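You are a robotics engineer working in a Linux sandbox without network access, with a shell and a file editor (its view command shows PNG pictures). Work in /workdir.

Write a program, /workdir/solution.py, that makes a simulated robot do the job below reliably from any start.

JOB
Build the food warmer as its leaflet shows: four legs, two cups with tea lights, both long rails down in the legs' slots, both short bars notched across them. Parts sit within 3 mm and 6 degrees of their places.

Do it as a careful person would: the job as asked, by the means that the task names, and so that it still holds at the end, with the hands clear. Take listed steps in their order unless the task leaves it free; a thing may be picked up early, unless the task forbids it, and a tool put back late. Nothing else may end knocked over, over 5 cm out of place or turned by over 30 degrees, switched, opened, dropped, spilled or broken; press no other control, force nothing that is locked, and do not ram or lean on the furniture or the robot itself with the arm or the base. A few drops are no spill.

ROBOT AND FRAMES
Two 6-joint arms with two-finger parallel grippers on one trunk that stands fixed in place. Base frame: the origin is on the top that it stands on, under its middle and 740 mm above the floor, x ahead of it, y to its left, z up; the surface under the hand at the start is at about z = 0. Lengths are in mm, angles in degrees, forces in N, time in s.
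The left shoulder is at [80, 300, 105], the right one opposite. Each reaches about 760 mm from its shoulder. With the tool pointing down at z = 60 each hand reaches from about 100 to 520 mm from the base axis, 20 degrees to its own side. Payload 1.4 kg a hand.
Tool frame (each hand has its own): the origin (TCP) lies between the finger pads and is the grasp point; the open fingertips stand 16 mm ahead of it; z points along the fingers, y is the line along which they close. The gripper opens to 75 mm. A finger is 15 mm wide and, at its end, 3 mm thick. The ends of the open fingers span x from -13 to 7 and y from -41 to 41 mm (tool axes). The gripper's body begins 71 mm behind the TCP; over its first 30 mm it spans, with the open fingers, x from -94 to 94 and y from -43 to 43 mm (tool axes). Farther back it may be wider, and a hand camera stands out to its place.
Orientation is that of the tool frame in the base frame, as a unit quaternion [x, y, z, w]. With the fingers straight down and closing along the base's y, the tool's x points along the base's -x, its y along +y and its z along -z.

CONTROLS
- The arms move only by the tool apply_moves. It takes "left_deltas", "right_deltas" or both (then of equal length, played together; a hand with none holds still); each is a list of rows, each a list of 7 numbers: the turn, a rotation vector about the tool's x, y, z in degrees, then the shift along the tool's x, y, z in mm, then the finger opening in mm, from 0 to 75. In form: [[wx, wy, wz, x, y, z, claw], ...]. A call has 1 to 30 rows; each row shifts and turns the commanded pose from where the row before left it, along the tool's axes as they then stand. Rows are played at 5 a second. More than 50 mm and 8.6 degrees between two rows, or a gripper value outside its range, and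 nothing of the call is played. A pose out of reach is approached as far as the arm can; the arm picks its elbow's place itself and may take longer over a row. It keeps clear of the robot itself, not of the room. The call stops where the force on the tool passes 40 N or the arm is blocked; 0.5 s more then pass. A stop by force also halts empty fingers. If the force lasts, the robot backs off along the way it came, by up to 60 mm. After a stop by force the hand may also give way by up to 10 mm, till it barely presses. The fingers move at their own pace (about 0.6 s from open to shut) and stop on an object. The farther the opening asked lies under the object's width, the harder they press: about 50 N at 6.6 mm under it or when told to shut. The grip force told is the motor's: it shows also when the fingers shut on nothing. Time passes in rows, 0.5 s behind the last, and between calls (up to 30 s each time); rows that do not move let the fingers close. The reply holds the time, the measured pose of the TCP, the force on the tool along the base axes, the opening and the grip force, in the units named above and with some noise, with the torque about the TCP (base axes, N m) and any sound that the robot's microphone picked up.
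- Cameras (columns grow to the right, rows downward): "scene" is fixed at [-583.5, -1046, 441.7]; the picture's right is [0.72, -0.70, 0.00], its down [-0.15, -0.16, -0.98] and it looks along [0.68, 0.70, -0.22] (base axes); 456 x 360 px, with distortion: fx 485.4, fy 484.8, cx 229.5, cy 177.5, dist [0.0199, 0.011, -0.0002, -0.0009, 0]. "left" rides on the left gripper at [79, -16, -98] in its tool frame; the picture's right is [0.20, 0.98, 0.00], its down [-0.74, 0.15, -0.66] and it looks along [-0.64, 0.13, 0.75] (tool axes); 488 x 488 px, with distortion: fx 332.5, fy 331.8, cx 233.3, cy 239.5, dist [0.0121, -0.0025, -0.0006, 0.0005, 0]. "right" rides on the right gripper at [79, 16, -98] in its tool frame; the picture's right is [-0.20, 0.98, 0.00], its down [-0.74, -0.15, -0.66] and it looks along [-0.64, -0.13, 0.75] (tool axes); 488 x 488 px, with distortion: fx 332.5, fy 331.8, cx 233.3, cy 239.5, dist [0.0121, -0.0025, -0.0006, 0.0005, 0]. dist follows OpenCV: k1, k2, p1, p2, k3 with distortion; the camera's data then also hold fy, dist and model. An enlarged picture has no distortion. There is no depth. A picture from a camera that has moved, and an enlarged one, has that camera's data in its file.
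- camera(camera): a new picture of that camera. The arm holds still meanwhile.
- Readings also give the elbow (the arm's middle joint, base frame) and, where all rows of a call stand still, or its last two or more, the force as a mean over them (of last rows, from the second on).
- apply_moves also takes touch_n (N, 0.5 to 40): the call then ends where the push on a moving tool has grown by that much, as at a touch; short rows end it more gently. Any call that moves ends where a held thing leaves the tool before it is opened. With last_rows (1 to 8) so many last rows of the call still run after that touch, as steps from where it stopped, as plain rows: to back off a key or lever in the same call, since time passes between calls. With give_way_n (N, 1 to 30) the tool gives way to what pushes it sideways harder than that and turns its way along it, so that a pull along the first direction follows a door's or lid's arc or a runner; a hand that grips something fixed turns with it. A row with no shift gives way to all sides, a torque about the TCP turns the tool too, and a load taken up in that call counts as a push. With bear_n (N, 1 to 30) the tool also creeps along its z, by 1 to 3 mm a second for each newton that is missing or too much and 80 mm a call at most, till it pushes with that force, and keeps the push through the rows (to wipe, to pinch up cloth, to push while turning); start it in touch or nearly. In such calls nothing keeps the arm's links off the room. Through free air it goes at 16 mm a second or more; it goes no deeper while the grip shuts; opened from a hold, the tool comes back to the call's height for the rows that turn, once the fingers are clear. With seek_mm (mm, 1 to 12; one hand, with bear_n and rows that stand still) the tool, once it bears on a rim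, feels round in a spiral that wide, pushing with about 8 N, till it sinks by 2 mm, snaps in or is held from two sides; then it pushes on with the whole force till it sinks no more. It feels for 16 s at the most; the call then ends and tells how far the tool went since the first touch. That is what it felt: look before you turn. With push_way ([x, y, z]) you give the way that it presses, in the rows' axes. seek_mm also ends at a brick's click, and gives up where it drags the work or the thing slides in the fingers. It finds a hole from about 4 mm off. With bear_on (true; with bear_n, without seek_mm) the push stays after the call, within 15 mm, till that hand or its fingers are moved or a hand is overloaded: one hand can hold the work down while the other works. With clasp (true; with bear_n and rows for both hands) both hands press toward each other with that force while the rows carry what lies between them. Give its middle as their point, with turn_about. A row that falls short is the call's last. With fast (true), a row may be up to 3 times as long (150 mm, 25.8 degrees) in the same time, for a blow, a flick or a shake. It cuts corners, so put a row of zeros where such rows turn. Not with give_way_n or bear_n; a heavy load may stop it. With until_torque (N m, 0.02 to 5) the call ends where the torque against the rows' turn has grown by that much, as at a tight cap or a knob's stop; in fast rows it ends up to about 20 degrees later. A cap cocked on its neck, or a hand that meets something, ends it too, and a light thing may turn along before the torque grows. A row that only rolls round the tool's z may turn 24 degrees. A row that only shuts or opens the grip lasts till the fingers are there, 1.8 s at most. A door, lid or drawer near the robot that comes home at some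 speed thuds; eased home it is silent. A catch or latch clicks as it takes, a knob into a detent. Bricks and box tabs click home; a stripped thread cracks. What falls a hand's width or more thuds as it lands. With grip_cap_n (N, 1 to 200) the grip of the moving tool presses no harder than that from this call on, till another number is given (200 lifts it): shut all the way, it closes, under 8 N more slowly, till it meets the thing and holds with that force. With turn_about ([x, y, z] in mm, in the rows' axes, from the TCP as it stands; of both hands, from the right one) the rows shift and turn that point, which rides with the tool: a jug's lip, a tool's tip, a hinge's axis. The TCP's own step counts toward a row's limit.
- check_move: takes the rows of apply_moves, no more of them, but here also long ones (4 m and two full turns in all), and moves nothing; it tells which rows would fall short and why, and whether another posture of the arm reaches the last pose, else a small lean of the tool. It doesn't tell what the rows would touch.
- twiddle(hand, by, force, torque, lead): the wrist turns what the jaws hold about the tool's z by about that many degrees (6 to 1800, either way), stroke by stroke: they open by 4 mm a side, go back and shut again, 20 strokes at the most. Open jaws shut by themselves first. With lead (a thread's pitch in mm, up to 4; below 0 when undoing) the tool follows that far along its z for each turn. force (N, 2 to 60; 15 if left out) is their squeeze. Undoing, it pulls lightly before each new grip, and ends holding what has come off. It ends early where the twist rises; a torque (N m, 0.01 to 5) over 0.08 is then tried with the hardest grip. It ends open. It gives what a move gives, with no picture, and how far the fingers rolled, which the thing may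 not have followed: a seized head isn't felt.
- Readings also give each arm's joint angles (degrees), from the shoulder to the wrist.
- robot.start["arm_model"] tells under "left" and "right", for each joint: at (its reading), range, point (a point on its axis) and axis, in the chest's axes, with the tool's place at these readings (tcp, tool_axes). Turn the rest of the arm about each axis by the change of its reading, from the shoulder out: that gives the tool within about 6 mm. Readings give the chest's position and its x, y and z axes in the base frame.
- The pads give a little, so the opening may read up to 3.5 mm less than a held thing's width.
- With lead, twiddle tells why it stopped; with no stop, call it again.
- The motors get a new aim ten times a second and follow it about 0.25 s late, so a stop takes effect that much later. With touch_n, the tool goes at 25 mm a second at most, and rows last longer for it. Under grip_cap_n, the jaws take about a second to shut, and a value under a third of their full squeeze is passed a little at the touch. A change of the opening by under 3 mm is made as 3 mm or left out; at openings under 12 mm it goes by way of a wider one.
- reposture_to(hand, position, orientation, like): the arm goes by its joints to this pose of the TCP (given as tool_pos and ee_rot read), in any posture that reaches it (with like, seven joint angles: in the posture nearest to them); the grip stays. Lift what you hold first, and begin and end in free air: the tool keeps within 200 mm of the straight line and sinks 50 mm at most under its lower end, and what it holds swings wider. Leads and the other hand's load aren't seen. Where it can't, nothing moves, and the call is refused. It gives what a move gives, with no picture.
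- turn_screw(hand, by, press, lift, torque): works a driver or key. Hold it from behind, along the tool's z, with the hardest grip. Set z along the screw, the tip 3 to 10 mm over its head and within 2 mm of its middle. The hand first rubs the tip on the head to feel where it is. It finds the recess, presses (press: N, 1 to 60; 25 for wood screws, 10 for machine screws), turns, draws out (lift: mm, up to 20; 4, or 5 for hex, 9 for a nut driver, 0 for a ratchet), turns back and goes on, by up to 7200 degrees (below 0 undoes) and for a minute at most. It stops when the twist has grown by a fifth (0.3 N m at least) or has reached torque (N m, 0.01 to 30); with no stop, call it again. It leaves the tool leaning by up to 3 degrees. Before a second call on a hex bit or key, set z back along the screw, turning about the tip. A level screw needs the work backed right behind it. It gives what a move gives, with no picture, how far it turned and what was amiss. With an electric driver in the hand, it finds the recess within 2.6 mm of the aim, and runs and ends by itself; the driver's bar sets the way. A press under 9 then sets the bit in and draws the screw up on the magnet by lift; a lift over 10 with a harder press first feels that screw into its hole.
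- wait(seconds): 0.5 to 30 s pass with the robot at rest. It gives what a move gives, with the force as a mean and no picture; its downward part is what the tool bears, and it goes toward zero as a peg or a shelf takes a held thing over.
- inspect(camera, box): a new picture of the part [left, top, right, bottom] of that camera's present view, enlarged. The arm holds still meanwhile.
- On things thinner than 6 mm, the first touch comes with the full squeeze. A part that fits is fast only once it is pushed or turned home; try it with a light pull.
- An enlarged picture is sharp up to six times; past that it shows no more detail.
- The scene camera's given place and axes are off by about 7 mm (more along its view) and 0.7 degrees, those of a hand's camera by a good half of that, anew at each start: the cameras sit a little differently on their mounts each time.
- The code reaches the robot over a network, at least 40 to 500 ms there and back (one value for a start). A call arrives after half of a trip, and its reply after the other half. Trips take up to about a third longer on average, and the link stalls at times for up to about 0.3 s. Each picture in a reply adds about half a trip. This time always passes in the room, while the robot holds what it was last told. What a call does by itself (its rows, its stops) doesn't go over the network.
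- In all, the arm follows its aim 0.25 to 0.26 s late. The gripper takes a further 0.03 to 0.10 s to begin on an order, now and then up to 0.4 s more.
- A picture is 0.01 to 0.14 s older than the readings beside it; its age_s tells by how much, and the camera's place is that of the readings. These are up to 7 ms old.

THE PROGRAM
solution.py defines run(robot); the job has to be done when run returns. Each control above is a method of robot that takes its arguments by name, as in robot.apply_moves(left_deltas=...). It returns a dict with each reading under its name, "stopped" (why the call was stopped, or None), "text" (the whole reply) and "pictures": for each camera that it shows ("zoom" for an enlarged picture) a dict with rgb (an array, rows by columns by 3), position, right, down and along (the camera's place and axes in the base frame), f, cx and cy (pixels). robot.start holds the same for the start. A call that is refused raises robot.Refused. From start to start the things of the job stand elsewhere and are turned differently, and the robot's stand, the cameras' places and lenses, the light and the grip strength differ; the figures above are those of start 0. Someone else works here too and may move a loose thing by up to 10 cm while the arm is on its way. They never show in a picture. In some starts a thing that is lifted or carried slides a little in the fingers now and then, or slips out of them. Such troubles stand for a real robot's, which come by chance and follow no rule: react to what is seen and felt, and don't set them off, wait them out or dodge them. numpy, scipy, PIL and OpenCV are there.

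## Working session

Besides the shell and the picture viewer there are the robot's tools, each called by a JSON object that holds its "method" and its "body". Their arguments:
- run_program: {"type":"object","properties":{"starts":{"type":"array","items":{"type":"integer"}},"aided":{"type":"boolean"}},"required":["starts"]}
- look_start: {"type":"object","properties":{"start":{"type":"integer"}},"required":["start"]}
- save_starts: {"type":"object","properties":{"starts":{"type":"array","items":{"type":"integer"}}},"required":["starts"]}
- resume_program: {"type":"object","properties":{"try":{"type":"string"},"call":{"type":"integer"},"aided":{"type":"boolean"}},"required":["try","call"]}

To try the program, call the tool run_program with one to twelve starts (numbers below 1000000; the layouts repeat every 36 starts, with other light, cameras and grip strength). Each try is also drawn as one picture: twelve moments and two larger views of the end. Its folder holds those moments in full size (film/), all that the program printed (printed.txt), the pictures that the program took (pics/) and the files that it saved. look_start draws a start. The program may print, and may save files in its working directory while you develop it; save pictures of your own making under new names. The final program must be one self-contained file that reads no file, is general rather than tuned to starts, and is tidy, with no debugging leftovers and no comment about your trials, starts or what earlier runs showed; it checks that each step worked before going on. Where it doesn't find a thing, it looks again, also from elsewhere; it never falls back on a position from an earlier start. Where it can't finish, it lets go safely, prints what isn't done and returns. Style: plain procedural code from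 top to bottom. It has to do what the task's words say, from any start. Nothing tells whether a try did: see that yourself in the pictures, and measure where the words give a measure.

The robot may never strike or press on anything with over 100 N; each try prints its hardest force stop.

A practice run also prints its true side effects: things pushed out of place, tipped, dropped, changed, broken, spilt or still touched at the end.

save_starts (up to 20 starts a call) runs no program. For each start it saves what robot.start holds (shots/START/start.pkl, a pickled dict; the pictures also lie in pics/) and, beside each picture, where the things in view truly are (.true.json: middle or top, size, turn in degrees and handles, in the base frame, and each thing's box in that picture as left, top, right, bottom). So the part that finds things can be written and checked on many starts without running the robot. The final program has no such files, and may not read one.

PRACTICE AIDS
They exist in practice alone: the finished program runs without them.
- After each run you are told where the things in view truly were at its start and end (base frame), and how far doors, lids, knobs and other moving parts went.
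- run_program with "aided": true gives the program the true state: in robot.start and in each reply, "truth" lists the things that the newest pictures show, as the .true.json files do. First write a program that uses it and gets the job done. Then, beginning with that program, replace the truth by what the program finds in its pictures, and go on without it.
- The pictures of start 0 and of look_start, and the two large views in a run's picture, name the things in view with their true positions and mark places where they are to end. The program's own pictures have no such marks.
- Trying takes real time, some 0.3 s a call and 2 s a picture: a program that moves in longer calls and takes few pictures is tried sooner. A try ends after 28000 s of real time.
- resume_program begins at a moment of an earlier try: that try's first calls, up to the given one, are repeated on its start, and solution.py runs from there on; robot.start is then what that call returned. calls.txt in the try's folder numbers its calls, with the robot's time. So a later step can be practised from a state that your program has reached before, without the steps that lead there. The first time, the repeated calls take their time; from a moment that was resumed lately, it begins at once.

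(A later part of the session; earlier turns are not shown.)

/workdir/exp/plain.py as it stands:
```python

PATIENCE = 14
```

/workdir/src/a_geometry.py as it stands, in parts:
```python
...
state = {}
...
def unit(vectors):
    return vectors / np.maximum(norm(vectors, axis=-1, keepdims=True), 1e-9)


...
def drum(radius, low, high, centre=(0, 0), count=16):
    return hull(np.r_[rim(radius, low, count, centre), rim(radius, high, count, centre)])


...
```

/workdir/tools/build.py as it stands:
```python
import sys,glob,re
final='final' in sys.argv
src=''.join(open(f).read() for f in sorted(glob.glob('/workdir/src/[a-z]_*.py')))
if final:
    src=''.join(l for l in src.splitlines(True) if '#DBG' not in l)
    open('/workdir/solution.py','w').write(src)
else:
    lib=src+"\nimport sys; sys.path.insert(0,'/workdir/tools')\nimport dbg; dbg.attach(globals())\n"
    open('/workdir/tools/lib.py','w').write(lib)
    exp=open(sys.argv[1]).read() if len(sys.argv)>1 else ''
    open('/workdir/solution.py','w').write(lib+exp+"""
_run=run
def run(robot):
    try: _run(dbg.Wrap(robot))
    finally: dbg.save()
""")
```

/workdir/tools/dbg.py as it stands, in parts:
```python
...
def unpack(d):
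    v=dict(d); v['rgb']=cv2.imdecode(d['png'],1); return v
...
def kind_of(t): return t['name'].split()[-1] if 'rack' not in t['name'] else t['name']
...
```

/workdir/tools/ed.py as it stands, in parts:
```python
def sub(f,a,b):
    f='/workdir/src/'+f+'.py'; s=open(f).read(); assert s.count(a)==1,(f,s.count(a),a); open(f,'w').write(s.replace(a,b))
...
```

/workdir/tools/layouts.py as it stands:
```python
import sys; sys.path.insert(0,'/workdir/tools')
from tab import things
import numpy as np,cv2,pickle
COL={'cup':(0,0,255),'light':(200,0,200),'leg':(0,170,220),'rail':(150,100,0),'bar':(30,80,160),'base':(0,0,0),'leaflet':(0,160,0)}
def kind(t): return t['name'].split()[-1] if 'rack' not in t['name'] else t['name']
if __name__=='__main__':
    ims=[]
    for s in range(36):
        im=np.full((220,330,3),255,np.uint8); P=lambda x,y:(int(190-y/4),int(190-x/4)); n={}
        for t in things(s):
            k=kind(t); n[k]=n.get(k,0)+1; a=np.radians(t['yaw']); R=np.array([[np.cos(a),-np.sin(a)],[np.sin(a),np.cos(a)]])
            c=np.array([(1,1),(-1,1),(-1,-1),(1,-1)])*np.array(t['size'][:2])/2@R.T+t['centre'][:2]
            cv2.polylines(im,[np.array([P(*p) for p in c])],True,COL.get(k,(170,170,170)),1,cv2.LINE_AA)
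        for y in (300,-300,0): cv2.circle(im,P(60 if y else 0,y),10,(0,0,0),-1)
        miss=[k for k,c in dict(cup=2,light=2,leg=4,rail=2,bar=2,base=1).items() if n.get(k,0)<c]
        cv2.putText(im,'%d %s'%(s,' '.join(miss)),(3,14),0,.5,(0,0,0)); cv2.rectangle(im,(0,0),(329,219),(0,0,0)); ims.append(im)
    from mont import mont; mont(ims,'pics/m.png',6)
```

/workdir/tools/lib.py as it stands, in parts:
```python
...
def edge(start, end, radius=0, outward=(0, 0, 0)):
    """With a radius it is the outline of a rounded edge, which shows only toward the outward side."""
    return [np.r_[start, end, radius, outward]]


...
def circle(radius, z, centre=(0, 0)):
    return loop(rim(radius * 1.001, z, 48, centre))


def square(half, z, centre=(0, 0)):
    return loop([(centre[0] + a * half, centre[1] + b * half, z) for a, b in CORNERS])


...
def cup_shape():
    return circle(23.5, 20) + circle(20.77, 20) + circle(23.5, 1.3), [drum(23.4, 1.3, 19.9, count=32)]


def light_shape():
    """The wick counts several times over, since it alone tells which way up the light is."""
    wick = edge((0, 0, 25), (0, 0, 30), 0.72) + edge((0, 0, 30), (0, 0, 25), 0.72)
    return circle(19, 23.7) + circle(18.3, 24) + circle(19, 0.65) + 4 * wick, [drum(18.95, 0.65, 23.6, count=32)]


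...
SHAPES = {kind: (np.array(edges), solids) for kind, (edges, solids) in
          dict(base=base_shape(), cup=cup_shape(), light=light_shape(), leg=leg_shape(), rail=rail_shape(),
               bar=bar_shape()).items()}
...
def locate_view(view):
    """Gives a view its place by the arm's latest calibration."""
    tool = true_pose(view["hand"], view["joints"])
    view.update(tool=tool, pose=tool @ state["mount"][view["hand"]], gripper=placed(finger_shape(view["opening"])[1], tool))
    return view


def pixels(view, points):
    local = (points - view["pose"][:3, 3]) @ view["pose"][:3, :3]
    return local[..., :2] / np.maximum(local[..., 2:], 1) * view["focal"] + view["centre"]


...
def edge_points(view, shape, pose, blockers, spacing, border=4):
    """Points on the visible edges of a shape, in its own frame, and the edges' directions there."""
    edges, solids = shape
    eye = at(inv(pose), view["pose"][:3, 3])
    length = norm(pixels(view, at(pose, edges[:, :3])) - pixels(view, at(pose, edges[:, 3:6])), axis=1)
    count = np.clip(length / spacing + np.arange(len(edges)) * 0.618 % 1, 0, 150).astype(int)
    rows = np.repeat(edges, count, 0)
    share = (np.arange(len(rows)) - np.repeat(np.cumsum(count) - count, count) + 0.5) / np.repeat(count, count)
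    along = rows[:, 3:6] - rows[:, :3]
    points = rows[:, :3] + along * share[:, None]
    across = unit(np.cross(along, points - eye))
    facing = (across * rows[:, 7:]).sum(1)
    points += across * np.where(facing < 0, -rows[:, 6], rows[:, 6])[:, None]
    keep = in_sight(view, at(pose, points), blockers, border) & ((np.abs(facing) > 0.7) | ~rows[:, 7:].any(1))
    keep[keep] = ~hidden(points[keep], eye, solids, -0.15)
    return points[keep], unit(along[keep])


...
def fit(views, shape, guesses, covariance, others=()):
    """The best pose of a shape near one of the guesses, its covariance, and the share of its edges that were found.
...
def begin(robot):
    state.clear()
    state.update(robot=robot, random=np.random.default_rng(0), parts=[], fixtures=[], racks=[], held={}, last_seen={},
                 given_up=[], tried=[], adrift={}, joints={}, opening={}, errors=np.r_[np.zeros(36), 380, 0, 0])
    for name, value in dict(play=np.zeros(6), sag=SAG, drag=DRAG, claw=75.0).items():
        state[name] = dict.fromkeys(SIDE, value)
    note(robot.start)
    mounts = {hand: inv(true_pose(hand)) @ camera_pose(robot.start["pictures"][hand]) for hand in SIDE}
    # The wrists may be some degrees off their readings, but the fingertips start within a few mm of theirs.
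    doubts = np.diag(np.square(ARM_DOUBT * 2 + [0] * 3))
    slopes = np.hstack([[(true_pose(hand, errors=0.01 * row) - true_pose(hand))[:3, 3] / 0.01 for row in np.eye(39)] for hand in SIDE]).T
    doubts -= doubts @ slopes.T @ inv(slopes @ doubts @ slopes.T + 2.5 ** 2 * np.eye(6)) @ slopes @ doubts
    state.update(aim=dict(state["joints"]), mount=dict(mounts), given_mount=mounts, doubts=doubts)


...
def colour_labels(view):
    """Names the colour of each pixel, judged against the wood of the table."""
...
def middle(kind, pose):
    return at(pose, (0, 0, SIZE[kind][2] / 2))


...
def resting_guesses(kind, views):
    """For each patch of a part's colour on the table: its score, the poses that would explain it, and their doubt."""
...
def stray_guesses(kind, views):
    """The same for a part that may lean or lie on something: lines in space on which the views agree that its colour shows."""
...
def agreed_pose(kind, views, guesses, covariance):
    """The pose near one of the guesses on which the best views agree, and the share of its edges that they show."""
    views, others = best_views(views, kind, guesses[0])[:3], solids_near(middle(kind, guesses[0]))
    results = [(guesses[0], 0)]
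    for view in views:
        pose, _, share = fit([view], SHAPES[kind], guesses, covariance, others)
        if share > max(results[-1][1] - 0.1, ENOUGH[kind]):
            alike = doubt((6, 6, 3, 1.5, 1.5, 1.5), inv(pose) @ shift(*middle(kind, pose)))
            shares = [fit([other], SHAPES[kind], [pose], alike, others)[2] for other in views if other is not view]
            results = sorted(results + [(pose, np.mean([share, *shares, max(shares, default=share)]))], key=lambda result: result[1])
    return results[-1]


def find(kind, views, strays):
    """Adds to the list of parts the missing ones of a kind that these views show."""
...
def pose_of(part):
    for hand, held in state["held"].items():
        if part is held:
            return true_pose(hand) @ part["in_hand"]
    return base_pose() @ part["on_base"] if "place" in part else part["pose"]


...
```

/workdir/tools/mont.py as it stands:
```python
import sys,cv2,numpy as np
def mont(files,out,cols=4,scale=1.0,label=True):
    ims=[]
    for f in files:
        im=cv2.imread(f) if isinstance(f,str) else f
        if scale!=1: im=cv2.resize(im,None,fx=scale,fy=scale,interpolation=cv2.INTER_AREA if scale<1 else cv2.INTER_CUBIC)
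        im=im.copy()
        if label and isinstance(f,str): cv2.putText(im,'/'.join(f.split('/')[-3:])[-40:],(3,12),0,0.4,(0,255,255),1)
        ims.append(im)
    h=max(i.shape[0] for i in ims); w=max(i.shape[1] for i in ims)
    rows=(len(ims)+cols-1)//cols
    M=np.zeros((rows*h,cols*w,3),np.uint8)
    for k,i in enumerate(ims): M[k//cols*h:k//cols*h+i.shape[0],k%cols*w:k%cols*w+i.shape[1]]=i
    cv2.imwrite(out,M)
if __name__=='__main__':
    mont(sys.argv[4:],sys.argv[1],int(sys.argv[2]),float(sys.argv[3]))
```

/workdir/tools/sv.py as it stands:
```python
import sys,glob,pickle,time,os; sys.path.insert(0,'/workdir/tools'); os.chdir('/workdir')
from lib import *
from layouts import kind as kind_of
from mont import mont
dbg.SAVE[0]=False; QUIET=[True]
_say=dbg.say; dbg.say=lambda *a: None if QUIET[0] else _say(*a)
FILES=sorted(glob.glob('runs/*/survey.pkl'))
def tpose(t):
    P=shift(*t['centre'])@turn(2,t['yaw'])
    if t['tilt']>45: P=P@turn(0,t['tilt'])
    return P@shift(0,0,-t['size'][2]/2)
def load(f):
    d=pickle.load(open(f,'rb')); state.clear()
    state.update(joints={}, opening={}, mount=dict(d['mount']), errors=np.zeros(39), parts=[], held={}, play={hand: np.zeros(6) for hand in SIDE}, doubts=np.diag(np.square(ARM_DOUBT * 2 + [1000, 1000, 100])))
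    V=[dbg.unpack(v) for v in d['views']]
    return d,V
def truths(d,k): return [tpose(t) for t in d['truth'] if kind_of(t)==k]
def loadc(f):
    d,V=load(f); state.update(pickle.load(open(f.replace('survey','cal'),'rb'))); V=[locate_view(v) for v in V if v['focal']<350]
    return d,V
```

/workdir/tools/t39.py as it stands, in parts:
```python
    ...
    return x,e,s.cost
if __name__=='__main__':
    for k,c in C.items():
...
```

```bash
cd /workdir && cat src/g_plan.py
```

```text
# ---------------------------------------------------------------- planning

# The leaflet's order, with each part's place on the base.
PLACES = ([("cup", shift(x, 0, 13)) for x in (40, -40)] + [("light", shift(x, 0, 18)) for x in (40, -40)]
          + [("leg", shift(x, y, 13)) for x, y in np.multiply(CORNERS, (90, 56))]
          + [("rail", shift(0, y, 82.5)) for y in (56, -56)] + [("bar", shift(x, 0, 82.5) @ turn(2, 90)) for x in (42, -42)])
PLACES_OF = {kind: [place for place, (other, _) in enumerate(PLACES) if other == kind] for kind, _ in PLACES}
# How far above its place a part meets each rim that it has to pass, and at what height it is let go.
GATES = dict(cup=(6.1,), light=(15,), leg=(22,), rail=(14, 4), bar=(24, 11.6))
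LET_GO = dict(cup=0, light=3, leg=0, rail=0, bar=0)
# The points of a part at which another kind of part carries it.
BEARINGS = {("light", "cup"): [(0, 0, 0)], ("rail", "leg"): [(90, 0, 8), (-90, 0, 8)], ("bar", "rail"): [(56, 0, 12), (-56, 0, 12)]}
PAD, SPARE, SPOTS = np.array([-2, 0, 9]), 20, (-62, -24, -12, 0, 12, 24, 62)
SYMMETRY = {kind: turn(2, np.arange(0, 360, 15)) if SIZE[kind][3] else HALF_TURN for kind in GATES}
LANDMARKS = [(x, y, z) for x in (-90, -40, 0, 40, 90) for y in (-56, 0, 56) for z in (13, 35) if z < 20 or abs(x * y) > 5000]
TRUNK = [block(np.eye(4), 0, 0, 60, 48), block(turn(1, -14), 0, 0, 700, 30)]
TRUNK += [block(shift(60, 300 * side, z), *size) for side in (1, -1) for z, *size in ((0, 36, 100, 20), (55, 0, 0, 105, 55))]


def grasp(frame, tilt):
    """The tool's pose with its pads at a frame, closing along the frame's y and tilted about it from straight down."""
    return frame @ turn(1, -tilt) @ TOOL_DOWN @ shift(*-PAD)


def tip_grasp(frame, tilt):
    """The same, but with the lowest corner of the fingertips level with the frame."""
    tool = grasp(np.eye(4), tilt)
    return frame @ shift(0, 0, -at(tool, [(7, 0, 16), (-13, 0, 16), (-35, 0, -12)])[:, 2].min()) @ tool


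def upright_grasps(kind):
    """The ways to hold a part from above: the tool's pose in its frame, and what speaks against it."""
    found = []
    if kind in ("cup", "light"):
        for tilt in range(-21, 50, 7):
            found.append((tip_grasp(shift(0, 0, 8 if kind == "cup" else 14), tilt), abs(tilt - 12) / 30))
    if kind == "leg":
        for z, yaw, tilt in itertools.product((56, 68), (0, 90), range(-20, 70, 8)):
            found.append((grasp(shift(0, 0, z) @ turn(2, yaw), tilt), abs(tilt - 14) / 30 + (z > 60) + max(tilt - 35, 0) / 6))
    if kind in ("rail", "bar"):
        for x, tilt in itertools.product(SPOTS, range(-35, 60, 7)):
            end_unseen = tilt < (SIZE[kind][0] + x - 50) / 2
            found.append((tip_grasp(shift(x, 0, 14), tilt), abs(tilt - 20) / 30 + abs(x + 18) / 30 + 2 * (abs(x) > 30) + 2 * end_unseen))
    return [np.array(column) for column in zip(*found)]


GRASPS = {kind: upright_grasps(kind) for kind in GATES}


def extent(kind, direction):
    """How thick a part is along a direction of its own frame."""
    half_x, half_y, height, radius = SIZE[kind]
    return np.abs(direction) @ (2 * half_x, 2 * half_y, height) + 2 * radius * norm(direction[:2])


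def makeshift_grasps(kind, pose, square=True):
    """The ways to pick up a part that has fallen over: square to its faces, or with level fingers however it leans."""
    up, is_round = pose[2, :3], SIZE[kind][3] > 0
    upturned = is_round and up[2] < -0.7
    along = np.eye(3)[0 if upturned or kind in ("rail", "bar") else 2]
    up = unit(up - along * (up @ along))
    if upturned or (square and not is_round):
        up = np.sign(up) * np.eye(3)[np.abs(up).argmax()]
    level = shift(0, 0, SIZE[kind][2] / 2)
    level[:3, :3] = np.c_[along, np.cross(up, along), up]
    depth = min(extent(kind, up) / 2, 8)
    spots = [0] if is_round else [x for x in SPOTS if abs(x) < extent(kind, along) / 2 - 9]
    found = [(tip_grasp(level @ spin @ shift(x, 0, -share * depth), tilt), abs(tilt - 7) / 30 + abs(x) / 25 + 4 * (1 - share))
             for spin, x, share, tilt in itertools.product(SYMMETRY[kind] if upturned else HALF_TURN, spots, (1, 0.3), range(-49, 50, 7))]
    return [np.array(column) for column in zip(*found)]


def rested(kind, pose):
    """A measured pose with two likely errors taken out: a small roll about the part's length, and a part sunk into the table."""
    axis, centre = 2 if kind == "leg" else 0, shift(0, 0, SIZE[kind][2] / 2)
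    if not SIZE[kind][3] and abs(pose[2, axis]) < 0.75:
        roll = (np.degrees(np.arctan2(pose[2, (axis + 2) % 3], pose[2, (axis + 1) % 3])) + 45) % 90 - 45
        pose = pose @ centre @ turn(axis, roll * (abs(roll) < 10)) @ inv(centre)
    return shift(0, 0, max(-lowest(kind, pose), 0)) @ pose


def spare_for(pose):
    """How much wider than a part the fingers open. One that lies may have little room around it, and cannot topple."""
    return SPARE if tilt_of(pose) < 40 else 12


def trunk(hand):
    """The robot's own body, as an arm's readings have it."""
    return [(frame @ inv(arm_errors(hand)[0]), half, radius) for frame, half, radius in TRUNK]


def obstacles(hand, apart_from=None):
    """All that an arm has to keep clear of."""
    base, other = base_pose(), OTHER[hand]
    resting = angles(other) if other in state["held"] else parked(other)
    blocks = trunk(hand) + [block(shift(740, 0, 0), 50, 900, 900)]
    blocks += [block(shift(*point - (0, 0, 45)), 0, 0, 90, 55) for point in arm_balls(other, resting)[0]]
    blocks += [block(true_pose(other, resting) @ shift(0, 0, -170), 95, 55, 186), part_block("base", base)]
    blocks += [block(base @ shift(x, y, 0), 14, 14, 35) for x, y in np.multiply(CORNERS, (90, 56))]
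    blocks += [part_block(part["kind"], pose_of(part)) for part in state["parts"]
               if part is not apart_from and part is not state["held"].get(hand)]
    return blocks + state["racks"] + state["fixtures"]


def loose(kind):
    return [part for part in of_kind(kind) if "place" not in part]


def pose_of(part):
    for hand, held in state["held"].items():
        if part is held:
            return true_pose(hand) @ part["in_hand"]
    return base_pose() @ part["on_base"] if "place" in part else part["pose"]


def posture_costs(hand, tools, lift, slack=0):
    """The joint angles for poses of the tool, and what speaks against them: joints near their ends (also after a lift),
    a long reach, and likeness to what has been tried in vain."""
    joints = readings_for(hand, tools)
    room = np.minimum(joint_room(joints), joint_room(readings_for(hand, lift @ tools))) + slack
    costs = np.where(room > 1, (5 / room.clip(1)) ** 2 + (joints[:, 4] / 50) ** 2 + (joints[:, 5] / 110) ** 2, np.inf)
    reach = norm(tools[:, :2, 3] - (60, 300 * SIDE[hand]), axis=1)
    costs += (-35 - joints[:, 2]).clip(0) / 6 + ((reach - 520).clip(0) / 18) ** 2
    return joints, costs + sum(3 / (1 + (norm(joints - tried, axis=1) / 20) ** 2) for arm, tried in state["tried"] if arm == hand)


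def trunk_costs(hand, joints, opening):
    """What speaks against postures that bring a hand near the robot's own body, from which the robot keeps a wide berth."""
    balls = hand_balls(hand, opening)
    return (45 - clearance(hand, joints, np.c_[balls[:, :3], balls[:, 3].clip(max=10)], trunk(hand))[0]).clip(0) / 3


def reach_costs(hand, poses, grasps, opening, blocks, slack=0):
    """What speaks against each grasp of a part, and which of these poses of it suits that grasp best."""
    joints, costs = posture_costs(hand, (poses[:, None] @ grasps).reshape(-1, 4, 4), shift(0, 0, 30), slack)
    good = costs < np.inf
    if good.any():
        gaps, lows = clearance(hand, joints[good], hand_balls(hand, opening), blocks)
        body = lows[:, :BODY_BALLS].min(1)
        gaps = np.minimum(gaps, np.minimum(body - 6, lows.min(1) + 5)) + 1.5 * slack
        costs[good] += np.where(gaps > 2, 20 / gaps.clip(1) + (40 - body).clip(0) / 8, np.inf)
        costs[good] += trunk_costs(hand, joints[good], opening)
    costs = costs.reshape(len(poses), -1)
    return costs.min(0), poses[costs.argmin(0)]


def seat_of(place):
    """A place's pose on the base, moved along with the parts that carry it."""
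    kind, seat = PLACES[place]
    spots, moves = [], []
    for part in on_warmer():
        nominal = PLACES[part["place"]][1]
        for spot in at(seat, BEARINGS.get((kind, part["kind"]), np.zeros((0, 3)))):
            if distance(spot, part_block(part["kind"], nominal)) < 5:
                spots.append(spot)
                moves.append(at(part["on_base"] @ inv(nominal), spot) - spot)
    if not spots:
        return seat
    moves = np.array(moves) @ seat[:3, :3]
    spread = at(inv(seat), spots)[:, 0]
    return seat @ shift(*moves.mean(0)[:2], 0) @ turn(2, np.degrees(spread @ moves[:, 1] / (spread @ spread + 1)))


def landmarks_seen(hand, tools):
    """How many landmarks of the base a hand's camera has in its picture at each of these poses of the tool."""
    local = at(inv(tools @ state["mount"][hand]) @ base_pose(), LANDMARKS)
    return (np.abs(local[..., :2]).max(-1) < 0.68 * local[..., 2]).sum(-1)


def place_costs(hand, part, place, grasps, slack=0):
    kind = part["kind"]
    poses = shift(0, 0, 1.6 * LET_GO[kind]) @ base_pose() @ seat_of(place) @ SYMMETRY[kind]
    costs, poses = reach_costs(hand, poses, grasps, extent(kind, grasps[0, :3, 1]) + 10, obstacles(hand, part), slack)
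    costs += 10 / (1 + landmarks_seen(hand, shift(0, 0, GATES[kind][0] + 10) @ poses @ grasps))
    return np.where(np.abs(grasps[:, 2, 1]) < 0.3, costs, np.inf), shift(0, 0, -1.6 * LET_GO[kind]) @ poses


def ball_gaps(first, first_sizes, second, second_sizes):
    """How near two sets of balls come to each other, for each of many positions."""
    return (norm(first[..., None, :] - second[..., None, :, :], axis=-1) - first_sizes[:, None] - second_sizes).min((-1, -2))


def hand_over_plan(giver, part, in_hand, wishes):
    """The cost of passing a part to the other hand in the air, the giver's joint angles and the taker's grasp.
    The wishes tell what speaks against each upright grasp for the taker."""
    kind, taker, random = part["kind"], OTHER[giver], state["random"]
    grasps = (SYMMETRY[kind][:, None] @ GRASPS[kind][0]).reshape(-1, 4, 4)
    own, other = hand_balls(giver, extent(kind, in_hand[1, :3]) + 6), hand_balls(taker, extent(kind, grasps[0, :3, 1]) + SPARE)
    gaps = np.min([ball_gaps(at(in_hand @ shift(0, 0, up) @ grasps, other[:, :3]), other[:, 3], own[:, :3], own[:, 3])
                   for up in (0, 25)], 0)
    costs = np.where(gaps > 3, np.tile(wishes, len(SYMMETRY[kind])) + 30 / gaps.clip(1), np.inf)
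    chosen = np.argsort(costs)[:40]
    poses = shift(*random.uniform((200, -90, 150), (430, 90, 320), (2000, 3)).T)
    poses[:, :3, :3] = Rotation.from_quat(random.normal(size=(2000, 4))).as_matrix()
    poses = poses[poses[:, 2, 2] > -0.2]
    giving, giver_costs = posture_costs(giver, poses @ inv(in_hand), np.eye(4))
    poses, giving, giver_costs = (values[giver_costs < 8] for values in (poses, giving, giver_costs))
    lifts = np.repeat(shift(*60 * poses[:, :3, 2].T), len(chosen), 0)
    taking, totals = posture_costs(taker, (poses[:, None] @ grasps[chosen]).reshape(-1, 4, 4), lifts)
    totals += (giver_costs[:, None] + costs[chosen]).ravel()
    fixed = [part_block(thing["kind"], pose_of(thing)) for thing in state["parts"] if thing is not part] + state["fixtures"]
    for index in np.argsort(totals)[:min(60, (totals < np.inf).sum())]:
        arms = [(giver, giving[index // len(chosen)], own), (taker, taking[index], other)]
        links_apart = ball_gaps(*arm_balls(*arms[0][:2]), *arm_balls(*arms[1][:2]))
        clear = [clearance(hand, joints[None], balls, fixed) for hand, joints, balls in arms]
        if links_apart > 60 and all(gaps[0] > 30 and lows.min() > 70 for gaps, lows in clear):
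            return totals[index], arms[0][1], grasps[chosen[index % len(chosen)]]
    return np.inf, None, None


def taker_wishes(hand, part, places):
    grasps, drawbacks = GRASPS[part["kind"]]
    return drawbacks + np.min([place_costs(hand, part, place, grasps)[0] for place in places], 0).clip(max=30)


def cost_of(plan):
    return plan[0]


def next_up(kind):
    """The loose parts of a kind that may be taken next, each with either hand. Those that lie on the base go first."""
    in_the_way = [part for part in loose(kind) if distance(middle(kind, part["pose"]), block(base_pose(), 112, 80, 150)) < 5]
    return itertools.product(in_the_way or loose(kind), SIDE)


def pick_costs(hand, part, square=True):
    """What speaks against each way to pick up a part, the pose of the part that goes with it, and the grasp."""
    kind, pose = part["kind"], part["pose"]
    upright = square and tilt_of(pose) < 40
    grasps, drawbacks = GRASPS[kind] if upright else makeshift_grasps(kind, pose, square)
    costs, poses = reach_costs(hand, pose @ (SYMMETRY[kind] if upright else np.eye(4)[None]), grasps,
                               extent(kind, grasps[0, :3, 1]) + spare_for(pose), obstacles(hand, part))
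    return costs + drawbacks, poses, grasps


def choose_job(places):
    """The part, hand, pose of the part and grasp that suit the most awkward of these places best, and that place.
    Where no hand can well bring a part there by itself, the job may be to pass it to the other hand."""
    kind = PLACES[places[0]][0]
    jobs, detours = {place: [] for place in places}, []
    for part, hand in next_up(kind):
        part["pose"] = rested(kind, part["pose"])
        costs, poses, grasps = pick_costs(hand, part)
        detours += [(costs[i], part, hand, poses[i], grasps[i]) for i in np.argsort(costs)[:40]]
        for place in places:
            total = costs + place_costs(hand, part, place, grasps)[0]
            best = total.argmin()
            jobs[place] += [(total[best], part, hand, poses[best], grasps[best], place)] * int(total[best] < np.inf)
    job, planned = max((min(found, key=cost_of) for found in jobs.values() if found), key=cost_of, default=(np.inf,)), 0
    dbg.say("jobs", kind, [(min(f, key=cost_of)[2], p, round(min(f, key=cost_of)[0], 1)) for p, f in jobs.items() if f])  #DBG
    for cost, part, hand, pose, tool in sorted(detours, key=cost_of):
        if cost + 13 < job[0] and planned < 12:
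            cost += 6 + hand_over_plan(hand, part, inv(tool), taker_wishes(OTHER[hand], part, places))[0]
            job, planned = min(job, (cost, part, hand, pose, tool, OTHER[hand]), key=cost_of), planned + (cost < np.inf)
    if len(job) > 1 and job[5] in SIDE: dbg.say("detours", kind, [(job[2], round(job[0], 1))])  #DBG
    return job[1:]


def clearing_job(kind):
    """A job that only moves a part into the open, held anyhow."""
    jobs = []
    for part, hand in next_up(kind):
        costs, poses, grasps = pick_costs(hand, part, square=False)
        jobs += [(costs[i], part, hand, poses[i], grasps[i], None) for i in np.flatnonzero(costs < np.inf)]
    dbg.say("clearing", kind, len(jobs))  #DBG
    return min(jobs, key=cost_of, default=(np.inf,))[1:]


def drag_plans(hand, part):
    """Ways to drag a part to where it can be gripped: the cost, hand, part, the tool's pose on the part, and the shift."""
    kind, pose, blocks = part["kind"], part["pose"], obstacles(hand, part)
    balls, ends = part_balls(kind, pose), np.concatenate([rim(length, 0, 16) for length in (35, 65, 100)])
    swept = balls[:, :3] + ends[:, None, None] * np.linspace(0, 1, 9)[:, None, None]
    gaps = np.min([distance(swept, other) - balls[:, 3] for other in blocks], 0).min(-1)
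    centre = middle(kind, pose)[:2]
    top = shift(*centre, balls[norm(balls[:, :2] - centre, axis=1) < 18, 2:].sum(1).max())
    presses = np.array([tip_grasp(top @ turn(2, yaw), tilt) for yaw in range(0, 360, 30) for tilt in range(-14, 43, 14)])
    grasps, plans = GRASPS[kind][0] if tilt_of(pose) < 40 else makeshift_grasps(kind, pose)[0], []
    for end in ends[gaps.min(1) > min(gaps[0, 0], 3) - 3]:
        way = shift(*end)
        costs = sum(reach_costs(hand, moved[None], presses, 0, blocks)[0] for moved in (np.eye(4), way))
        grip = min(reach_costs(either, (way @ pose)[None], grasps, extent(kind, grasps[0, :3, 1]) + 30,
                               obstacles(either, part))[0].min() for either in SIDE)
        if costs.min() + grip < np.inf:
            plans.append((costs.min() + grip + norm(end) / 20, hand, part, inv(pose) @ presses[costs.argmin()], way))
    return plans
```

```bash
cd /workdir && cat > tools/lk.py <<'EOF'
"""finder regression on the looked_*.pkl files: python tools/lk.py kinds [glob]"""
from sv import *
def lload(f):
    d=pickle.load(open(f,'rb')); state.clear(); state.update(d['state'])
    for k,v in dict(racks=[],given_mount=state['mount'],given_up=[],tried=[]).items(): state.setdefault(k,v)
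    T=[]
    for ts in d['truth']:
        for t in (ts if isinstance(ts,list) else [ts]):
            T=[o for o in T if not(o['name']==t['name'] and norm(np.subtract(o['centre'],t['centre']))<3)]+[t]
    dbg.TRUTH[:]=T
    return d,[locate_view(dbg.unpack(v)) for v in d['views']]
if __name__=='__main__':
  kinds=sys.argv[1].split(','); pat=sys.argv[2] if len(sys.argv)>2 else '*'
  files=sorted(glob.glob(f'runs/{pat}/looked_*.pkl'))
  if len(sys.argv)>3: a,b=map(int,sys.argv[3].split('/')); files=files[a::b]
  for f in files:
    d=pickle.load(open(f,'rb'))
    if d['kind'] not in kinds: continue
    d,V=lload(f); kind=d['kind']; before=list(state['parts']); t=time.time(); state['given_up']=[]
    if not V: continue
    find(kind,V,True)
    new=[p for p in state['parts'] if all(p is not o for o in before)]
    T=[(np.round(t_['centre']),round(t_['tilt'])) for t_ in dbg.TRUTH if dbg.kind_of(t_)==kind and all(norm(middle(kind,pose_of(p))-t_['centre'])>8 for p in before if p['kind']==kind)]
    print(f[5:-4].replace('looked_',''),len(V),'%.0fs'%(time.time()-t),[dbg.off(kind,p['pose']) for p in new],'TRUE',*[f'{c.astype(int)}t{a}' for c,a in T],flush=True)
EOF
python tools/build.py exp/plain.py >/dev/null; (python tools/lk.py cup,light '*' 0/2 > /tmp/a.txt 2>&1 &  python tools/lk.py cup,light '*' 1/2 > /tmp/b.txt 2>&1; wait); cat /tmp/a.txt /tmp/b.txt | sort > /tmp/base_round.txt; cat /tmp/base_round.txt
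```

```text
024_start13/0119 11 9s ['cup(119,-164) e[-8. -4. -9.] y0 t9'] TRUE [169 212  10]t0 [ 127 -160   10]t0
024_start13/0184 11 12s ['cup(119,-163) e[-8. -3. -8.] y0 t12'] TRUE [ 127 -160   10]t0
024_start13/0212 11 11s ['cup(119,-163) e[-8. -3. -2.] y0 t12'] TRUE [ 127 -160   10]t0
024_start6/0176 4 17s ['light(126,-41) e[-5.  2. -7.] y0 t3'] TRUE [200 -12  12]t0 [131 -43  12]t0 [524  92  12]t0
026_start15/0137 4 19s ['cup(310,302) e[ 8. -2. -4.] y0 t1'] TRUE [344 169  33]t1 [303 317  10]t0 [302 304  10]t0
026_start16/0099 4 26s ['cup(433,171) e[-2.  4. -1.] y0 t0'] TRUE [499 157  10]t0 [435 167  10]t0
026_start19/0177 11 11s ['light(296,342) e[11. -5. -2.] y0 t0'] TRUE [285 347  12]t0
026_start20/0091 4 4s ['cup(274,572) e[-6. 11. -2.] y0 t0'] TRUE [280 561  10]t0
026_start20/0169 4 11s ['cup(275,565) e[-5.  4. -0.] y0 t0'] TRUE [430 262  30]t1 [431 264  34]t1 [280 561  10]t0
027_start24/0098 4 24s ['cup(243,249) e[-3.  3. -1.] y0 t2'] TRUE [253 157  10]t0 [246 246  10]t0
027_start26/0218 11 9s ['light(125,186) e[ 2. -2. -3.] y0 t0'] TRUE [560 136  30]t0 [123 188  12]t0
027_start27/0177 11 9s ['light(129,146) e[ 5. -6. -2.] y0 t0'] TRUE [201 333  12]t0 [124 152  12]t0
028_start28/0200 4 16s ['light(153,-31) e[-3. -4. -5.] y0 t0'] TRUE [370  82  48]t0 [119  24  12]t0 [156 -27  12]t0
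028_start35/0147 11 8s ['cup(68,51) e[ -1.  -0. -11.] y0 t1'] TRUE [69 51 10]t0
028_start8/0134 4 21s ['cup(482,359) e[ 3.  2. -4.] y0 t0'] TRUE [355 -33  33]t1 [477 298  10]t0 [479 357  10]t0
030_start36/0214 4 5s ['light(352,48) e[ 11. -11. -27.] y0 t0'] TRUE [317 365  12]t0 [341  59  40]t42
030_start36/0230 4 5s ['light(345,50) e[  4.  -9. -28.] y0 t0'] TRUE [341  59  40]t42
030_start36/0256 15 13s ['light(345,50) e[  4.  -9. -28.] y0 t0'] TRUE [341  59  40]t42
030_start36/0265 19 12s ['light(268,423) e[-73. 364. -31.] y0 t92'] TRUE [341  59  40]t42
030_start36/0279 4 18s [] TRUE [341  59  40]t42
030_start36/0304 15 18s ['light(349,53) e[  8.  -6. -29.] y0 t0'] TRUE [341  59  40]t42
030_start36/0313 4 10s ['light(341,58) e[-0. -1. -0.] y0 t43'] TRUE [341  59  40]t42
030_start36/0353 4 8s ['light(349,52) e[  8.  -6. -29.] y0 t0'] TRUE [341  58  40]t40
030_start36/0362 4 5s ['light(347,53) e[  6.  -5. -29.] y0 t0'] TRUE [341  58  40]t40
030_start36/0372 4 8s ['light(347,56) e[  6.  -2. -28.] y0 t0'] TRUE [341  58  40]t40
030_start36/0397 15 15s ['light(345,52) e[  4.  -6. -29.] y0 t0'] TRUE [341  58  40]t40
030_start36/0406 19 14s ['light(352,61) e[ 11.   3. -28.] y0 t0'] TRUE [341  58  40]t40
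030_start36/0432 30 13s ['light(352,62) e[ 11.   4. -27.] y0 t0'] TRUE [341  58  40]t40
030_start36/0441 4 6s ['light(340,59) e[-1.  1. -4.] y0 t138'] TRUE [341  58  40]t40
030_start36/0480 4 5s ['light(350,47) e[  9. -11. -26.] y0 t0'] TRUE [341  58  39]t38
030_start36/0505 15 13s ['light(343,45) e[  2. -13. -25.] y0 t0'] TRUE [341  58  39]t38
030_start36/0513 19 15s [] TRUE [341  58  39]t38
030_start36/0539 30 10s ['light(346,52) e[  5.  -6. -24.] y0 t0'] TRUE [341  58  39]t38
030_start36/0548 4 7s ['light(352,57) e[ 11.  -1. -26.] y0 t0'] TRUE [341  58  39]t38
030_start36/0573 15 11s ['light(352,51) e[ 11.  -7. -27.] y0 t0'] TRUE [341  58  39]t38
030_start36/0582 19 16s ['light(352,57) e[ 11.  -1. -26.] y0 t0'] TRUE [341  58  39]t38
030_start36/0607 30 8s ['light(352,57) e[ 11.  -1. -26.] y0 t0'] TRUE [341  58  39]t38
030_start39/0105 4 29s ['cup(308,225) e[-0.  2. -3.] y0 t1'] TRUE [308 223  10]t0
030_start39/0203 4 17s ['light(328,317) e[-3.  5. -6.] y0 t2'] TRUE [331 312  12]t0 [325 312  12]t0
030_start39/0260 4 8s ['light(309,199) e[ 4.  1. -6.] y0 t4'] TRUE [317  62  47]t0 [325 312  12]t0 [305 198  12]t180
030_start39/0288 4 8s ['light(375,22) e[0. 1. 0.] y0 t1'] TRUE [305 198  12]t180 [375  21  25]t180
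030_start41/0144 4 26s ['cup(553,390) e[-0.  1.  2.] y0 t2'] TRUE [333 176  34]t1 [553 389  10]t0
030_start43/0177 4 21s ['light(132,-63) e[-1. -2. -1.] y0 t2'] TRUE [134 -66  12]t0 [133 -61  12]t0
030_start43/0242 4 11s ['light(332,253) e[ 1.  2. -6.] y0 t1'] TRUE [343 -12  48]t1 [303 296  12]t0 [331 251  12]t0
030_start48/0105 4 28s ['cup(307,167) e[-2.  0.  2.] y0 t29'] TRUE [291 265  10]t0 [309 167  19]t29
030_start48/0217 4 5s ['light(286,-2) e[  8. -13. -23.] y0 t0'] TRUE [320 362  12]t0 [274   4  84]t1 [278  11  38]t30
030_start48/0248 4 9s ['light(276,10) e[-0. -0. -2.] y0 t30'] TRUE [276  10  38]t29
```

```bash
cd /workdir && cp -r src src_030 && cat tools/ed.py && python - <<'EOF'
import sys; sys.path.insert(0,'tools')
from ed import *
sub('b_models','''def square(half''','''def flanks(radius, bottom, top):
    """The outline of a round wall."""
    return edge((0, 0, bottom), (0, 0, top), radius) + edge((0, 0, top), (0, 0, bottom), radius)


def square(half''')
sub('b_models','circle(23.5, 1.3), [drum','circle(23.5, 1.3) + flanks(23.5, 1.3, 20), [drum')
sub('b_models','''    wick = edge((0, 0, 25), (0, 0, 30), 0.72) + edge((0, 0, 30), (0, 0, 25), 0.72)
    return circle(19, 23.7) + circle(18.3, 24) + circle(19, 0.65) + 4 * wick, [drum(18.95, 0.65, 23.6, count=32)]''',
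'''    edges = circle(19, 23.7) + circle(18.3, 24) + circle(19, 0.65) + flanks(19, 0.65, 23.7) + 4 * flanks(0.72, 25, 30)
    return edges, [drum(18.95, 0.65, 23.6, count=32)]''')
sub('c_fit','''    along = rows[:, 3:6] - rows[:, :3]
    points = rows[:, :3] + along * share[:, None]
    across = unit(np.cross(along, points - eye))
    facing = (across * rows[:, 7:]).sum(1)
    points += across * np.where(facing < 0, -rows[:, 6], rows[:, 6])[:, None]
''','''    along, radius = unit(rows[:, 3:6] - rows[:, :3]), rows[:, 6:7]
    points = rows[:, :3] + (rows[:, 3:6] - rows[:, :3]) * share[:, None]
    across = np.cross(along, points - eye)
    across, nearer = unit(across), np.minimum(radius / (norm(across, axis=1, keepdims=True) + 1e-6), 1)
    facing = (across * rows[:, 7:]).sum(1)
    points += radius * (across * np.where(facing < 0, -1, 1)[:, None] * np.sqrt(1 - nearer ** 2) + np.cross(along, across) * nearer)
''')
sub('c_fit','return points[keep], unit(along[keep])','return points[keep], along[keep]')
sub('f_find','''        pose, _, share = fit([view], SHAPES[kind], guesses, covariance, others)
        if share > max''','''        pose, _, share = fit([view], SHAPES[kind], guesses, covariance, others)
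        shown, whole = (len(edge_points(view, SHAPES[kind], pose, solids, 4)[0]) for solids in (view["gripper"] + others, view["gripper"]))
        share *= min(shown / (0.6 * whole + 1), 1)
        if share > max''')
EOF
python tools/build.py exp/plain.py >/dev/null; (python tools/lk.py cup,light '030*' 0/2 > /tmp/a.txt 2>&1 &  python tools/lk.py cup,light '030*' 1/2 > /tmp/b.txt 2>&1; wait); cat /tmp/a.txt /tmp/b.txt | sort
```

```text
def sub(f,a,b):
    f='/workdir/src/'+f+'.py'; s=open(f).read(); assert s.count(a)==1,(f,s.count(a),a); open(f,'w').write(s.replace(a,b))
def func(f,name,new):
    import re
    f='/workdir/src/'+f+'.py'; s=open(f).read()
    m=re.search(r'^def %s\(.*?(?=^\S|\Z)'%name,s,re.S|re.M); assert m,(f,name)
    tail='\n\n\n' if m.end()<len(s) else '\n'
    open(f,'w').write(s[:m.start()]+(new.strip('\n')+tail if new.strip() else '')+s[m.end():])
030_start36/0214 4 6s [] TRUE [317 365  12]t0 [341  59  40]t42
030_start36/0230 4 9s [] TRUE [341  59  40]t42
030_start36/0256 15 17s [] TRUE [341  59  40]t42
030_start36/0265 19 15s [] TRUE [341  59  40]t42
030_start36/0279 4 23s [] TRUE [341  59  40]t42
030_start36/0304 15 22s [] TRUE [341  59  40]t42
030_start36/0313 4 11s ['light(341,59) e[-0. -0. -1.] y0 t43'] TRUE [341  59  40]t42
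030_start36/0353 4 9s [] TRUE [341  58  40]t40
030_start36/0362 4 5s [] TRUE [341  58  40]t40
030_start36/0372 4 9s [] TRUE [341  58  40]t40
030_start36/0397 15 18s [] TRUE [341  58  40]t40
030_start36/0406 19 16s ['light(618,-207) e[ 266. -187.  -19.] y0 t0'] TRUE [341  58  40]t40
030_start36/0432 30 15s [] TRUE [341  58  40]t40
030_start36/0441 4 8s ['light(339,59) e[-2.  1. -3.] y0 t41'] TRUE [341  58  40]t40
030_start36/0480 4 5s [] TRUE [341  58  39]t38
030_start36/0505 15 17s [] TRUE [341  58  39]t38
030_start36/0513 19 16s [] TRUE [341  58  39]t38
030_start36/0539 30 12s [] TRUE [341  58  39]t38
030_start36/0548 4 7s [] TRUE [341  58  39]t38
030_start36/0573 15 14s [] TRUE [341  58  39]t38
030_start36/0582 19 17s [] TRUE [341  58  39]t38
030_start36/0607 30 10s [] TRUE [341  58  39]t38
030_start39/0105 4 31s ['cup(308,225) e[-0.  2. -3.] y0 t1'] TRUE [308 223  10]t0
030_start39/0203 4 20s ['light(328,317) e[-3.  5. -6.] y0 t2'] TRUE [331 312  12]t0 [325 312  12]t0
030_start39/0260 4 9s ['light(304,200) e[-1.  2. -2.] y0 t1'] TRUE [317  62  47]t0 [325 312  12]t0 [305 198  12]t180
030_start39/0288 4 9s ['light(375,23) e[ 0.  2. -0.] y0 t1'] TRUE [305 198  12]t180 [375  21  25]t180
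030_start41/0144 4 31s ['cup(553,390) e[ 0.  1. -1.] y0 t1'] TRUE [333 176  34]t1 [553 389  10]t0
030_start43/0177 4 24s ['light(132,-63) e[-1. -2. -1.] y0 t2'] TRUE [134 -66  12]t0 [133 -61  12]t0
030_start43/0242 4 12s ['light(332,254) e[ 1.  3. -6.] y0 t1'] TRUE [343 -12  48]t1 [303 296  12]t0 [331 251  12]t0
030_start48/0105 4 33s ['cup(307,167) e[-2.  0.  1.] y0 t29'] TRUE [291 265  10]t0 [309 167  19]t29
030_start48/0217 4 5s [] TRUE [320 362  12]t0 [274   4  84]t1 [278  11  38]t30
030_start48/0248 4 10s ['light(276,15) e[ 0.  5. -5.] y0 t30'] TRUE [276  10  38]t29
```

```bash
cd /workdir && cat > tools/t40.py <<'EOF'
from lk import *
def show(f,kind='light'):
    d,V=lload(f); state['given_up']=[]
    T=[t for t in dbg.TRUTH if dbg.kind_of(t)==kind and t['tilt']>15][0]
    print(f,T['centre'],T['tilt'],T['yaw'])
    print('rest',[(round(float(s),2),middle(kind,g[0]).round()) for s,g,c in resting_guesses(kind,V)[:5]])
    print('stray',[(round(float(s),2),middle(kind,g[0]).round()) for s,g,c in stray_guesses(kind,V)[:6]])
    ims=[]
    for v in V[-4:]:
        u=pixels(v,np.array(T['centre'],float)).astype(int); L=colour_labels(v)
        pal=np.array([(0,0,0),(60,110,160),(0,60,90),(50,50,50),(140,140,140),(255,255,255),(0,0,255),(0,120,255),(0,220,220)],np.uint8)
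        for im in (v['rgb'][:,:,::-1],pal[L]):
            ims.append(cv2.resize(cv2.getRectSubPix(np.ascontiguousarray(im),(100,100),tuple(map(float,u))),None,fx=2,fy=2,interpolation=cv2.INTER_CUBIC))
    return np.hstack(ims)
if __name__=='__main__':
    cv2.imwrite('pics/m.png',np.vstack([show('runs/'+f) for f in ('030_start36/looked_0214.pkl','030_start36/looked_0353.pkl','030_start36/looked_0480.pkl','030_start48/looked_0217.pkl')]))
EOF
python tools/t40.py
```

```text
runs/030_start36/looked_0214.pkl [341.0, 59.0, 40.0] 42 53.0
rest [(0.81, array([360., -32.,  12.])), (0.5, array([350.,  48.,  12.])), (0.36, array([ 496., -216.,   12.])), (0.28, array([538., -98.,  12.])), (0.12, array([ 544., -142.,   12.]))]
stray [(0.97, array([ 505., -113.,   -3.])), (0.94, array([361.,  38.,   2.])), (0.92, array([524., 492.,  -4.])), (0.92, array([ 511., -264.,   -4.])), (0.91, array([ 637., -130.,   -3.])), (0.91, array([529.,  47.,   8.]))]
runs/030_start36/looked_0353.pkl [341.0, 58.0, 40.0] 40 54.0
rest [(0.8, array([360., -28.,  12.])), (0.54, array([352.,  52.,  12.]))]
stray [(0.97, array([ 500., -120.,   -2.])), (0.96, array([364.,  43.,   7.])), (0.95, array([519., 125.,   3.])), (0.92, array([ 530., -113.,   -0.])), (0.92, array([392., 560.,  -4.])), (0.91, array([340.,  64.,  40.]))]
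runs/030_start36/looked_0480.pkl [341.0, 58.0, 39.0] 38 53.0
rest [(0.67, array([360., -32.,  12.])), (0.49, array([352.,  50.,  12.])), (0.21, array([ 494., -150.,   12.])), (0.2, array([ 526., -100.,   12.]))]
stray [(0.96, array([ 509., -122.,   -4.])), (0.95, array([ 562., -117.,   -3.])), (0.92, array([ 52., 427.,  -4.])), (0.91, array([ 498., -243.,   -2.])), (0.91, array([ 15., -41.,  -2.])), (0.91, array([ 509., -197.,   -2.]))]
runs/030_start48/looked_0217.pkl [278.0, 11.0, 38.0] 30 -86.0
rest [(0.63, array([286.,   2.,  12.])), (0.13, array([ 550., -132.,   12.]))]
stray [(0.96, array([ 494., -107.,   -3.])), (0.92, array([565., -90.,   2.])), (0.92, array([ 508., -223.,   -4.])), (0.91, array([ 3., -4., -3.])), (0.91, array([  1., -50.,  -3.])), (0.91, array([281.,   9.,  39.]))]
```

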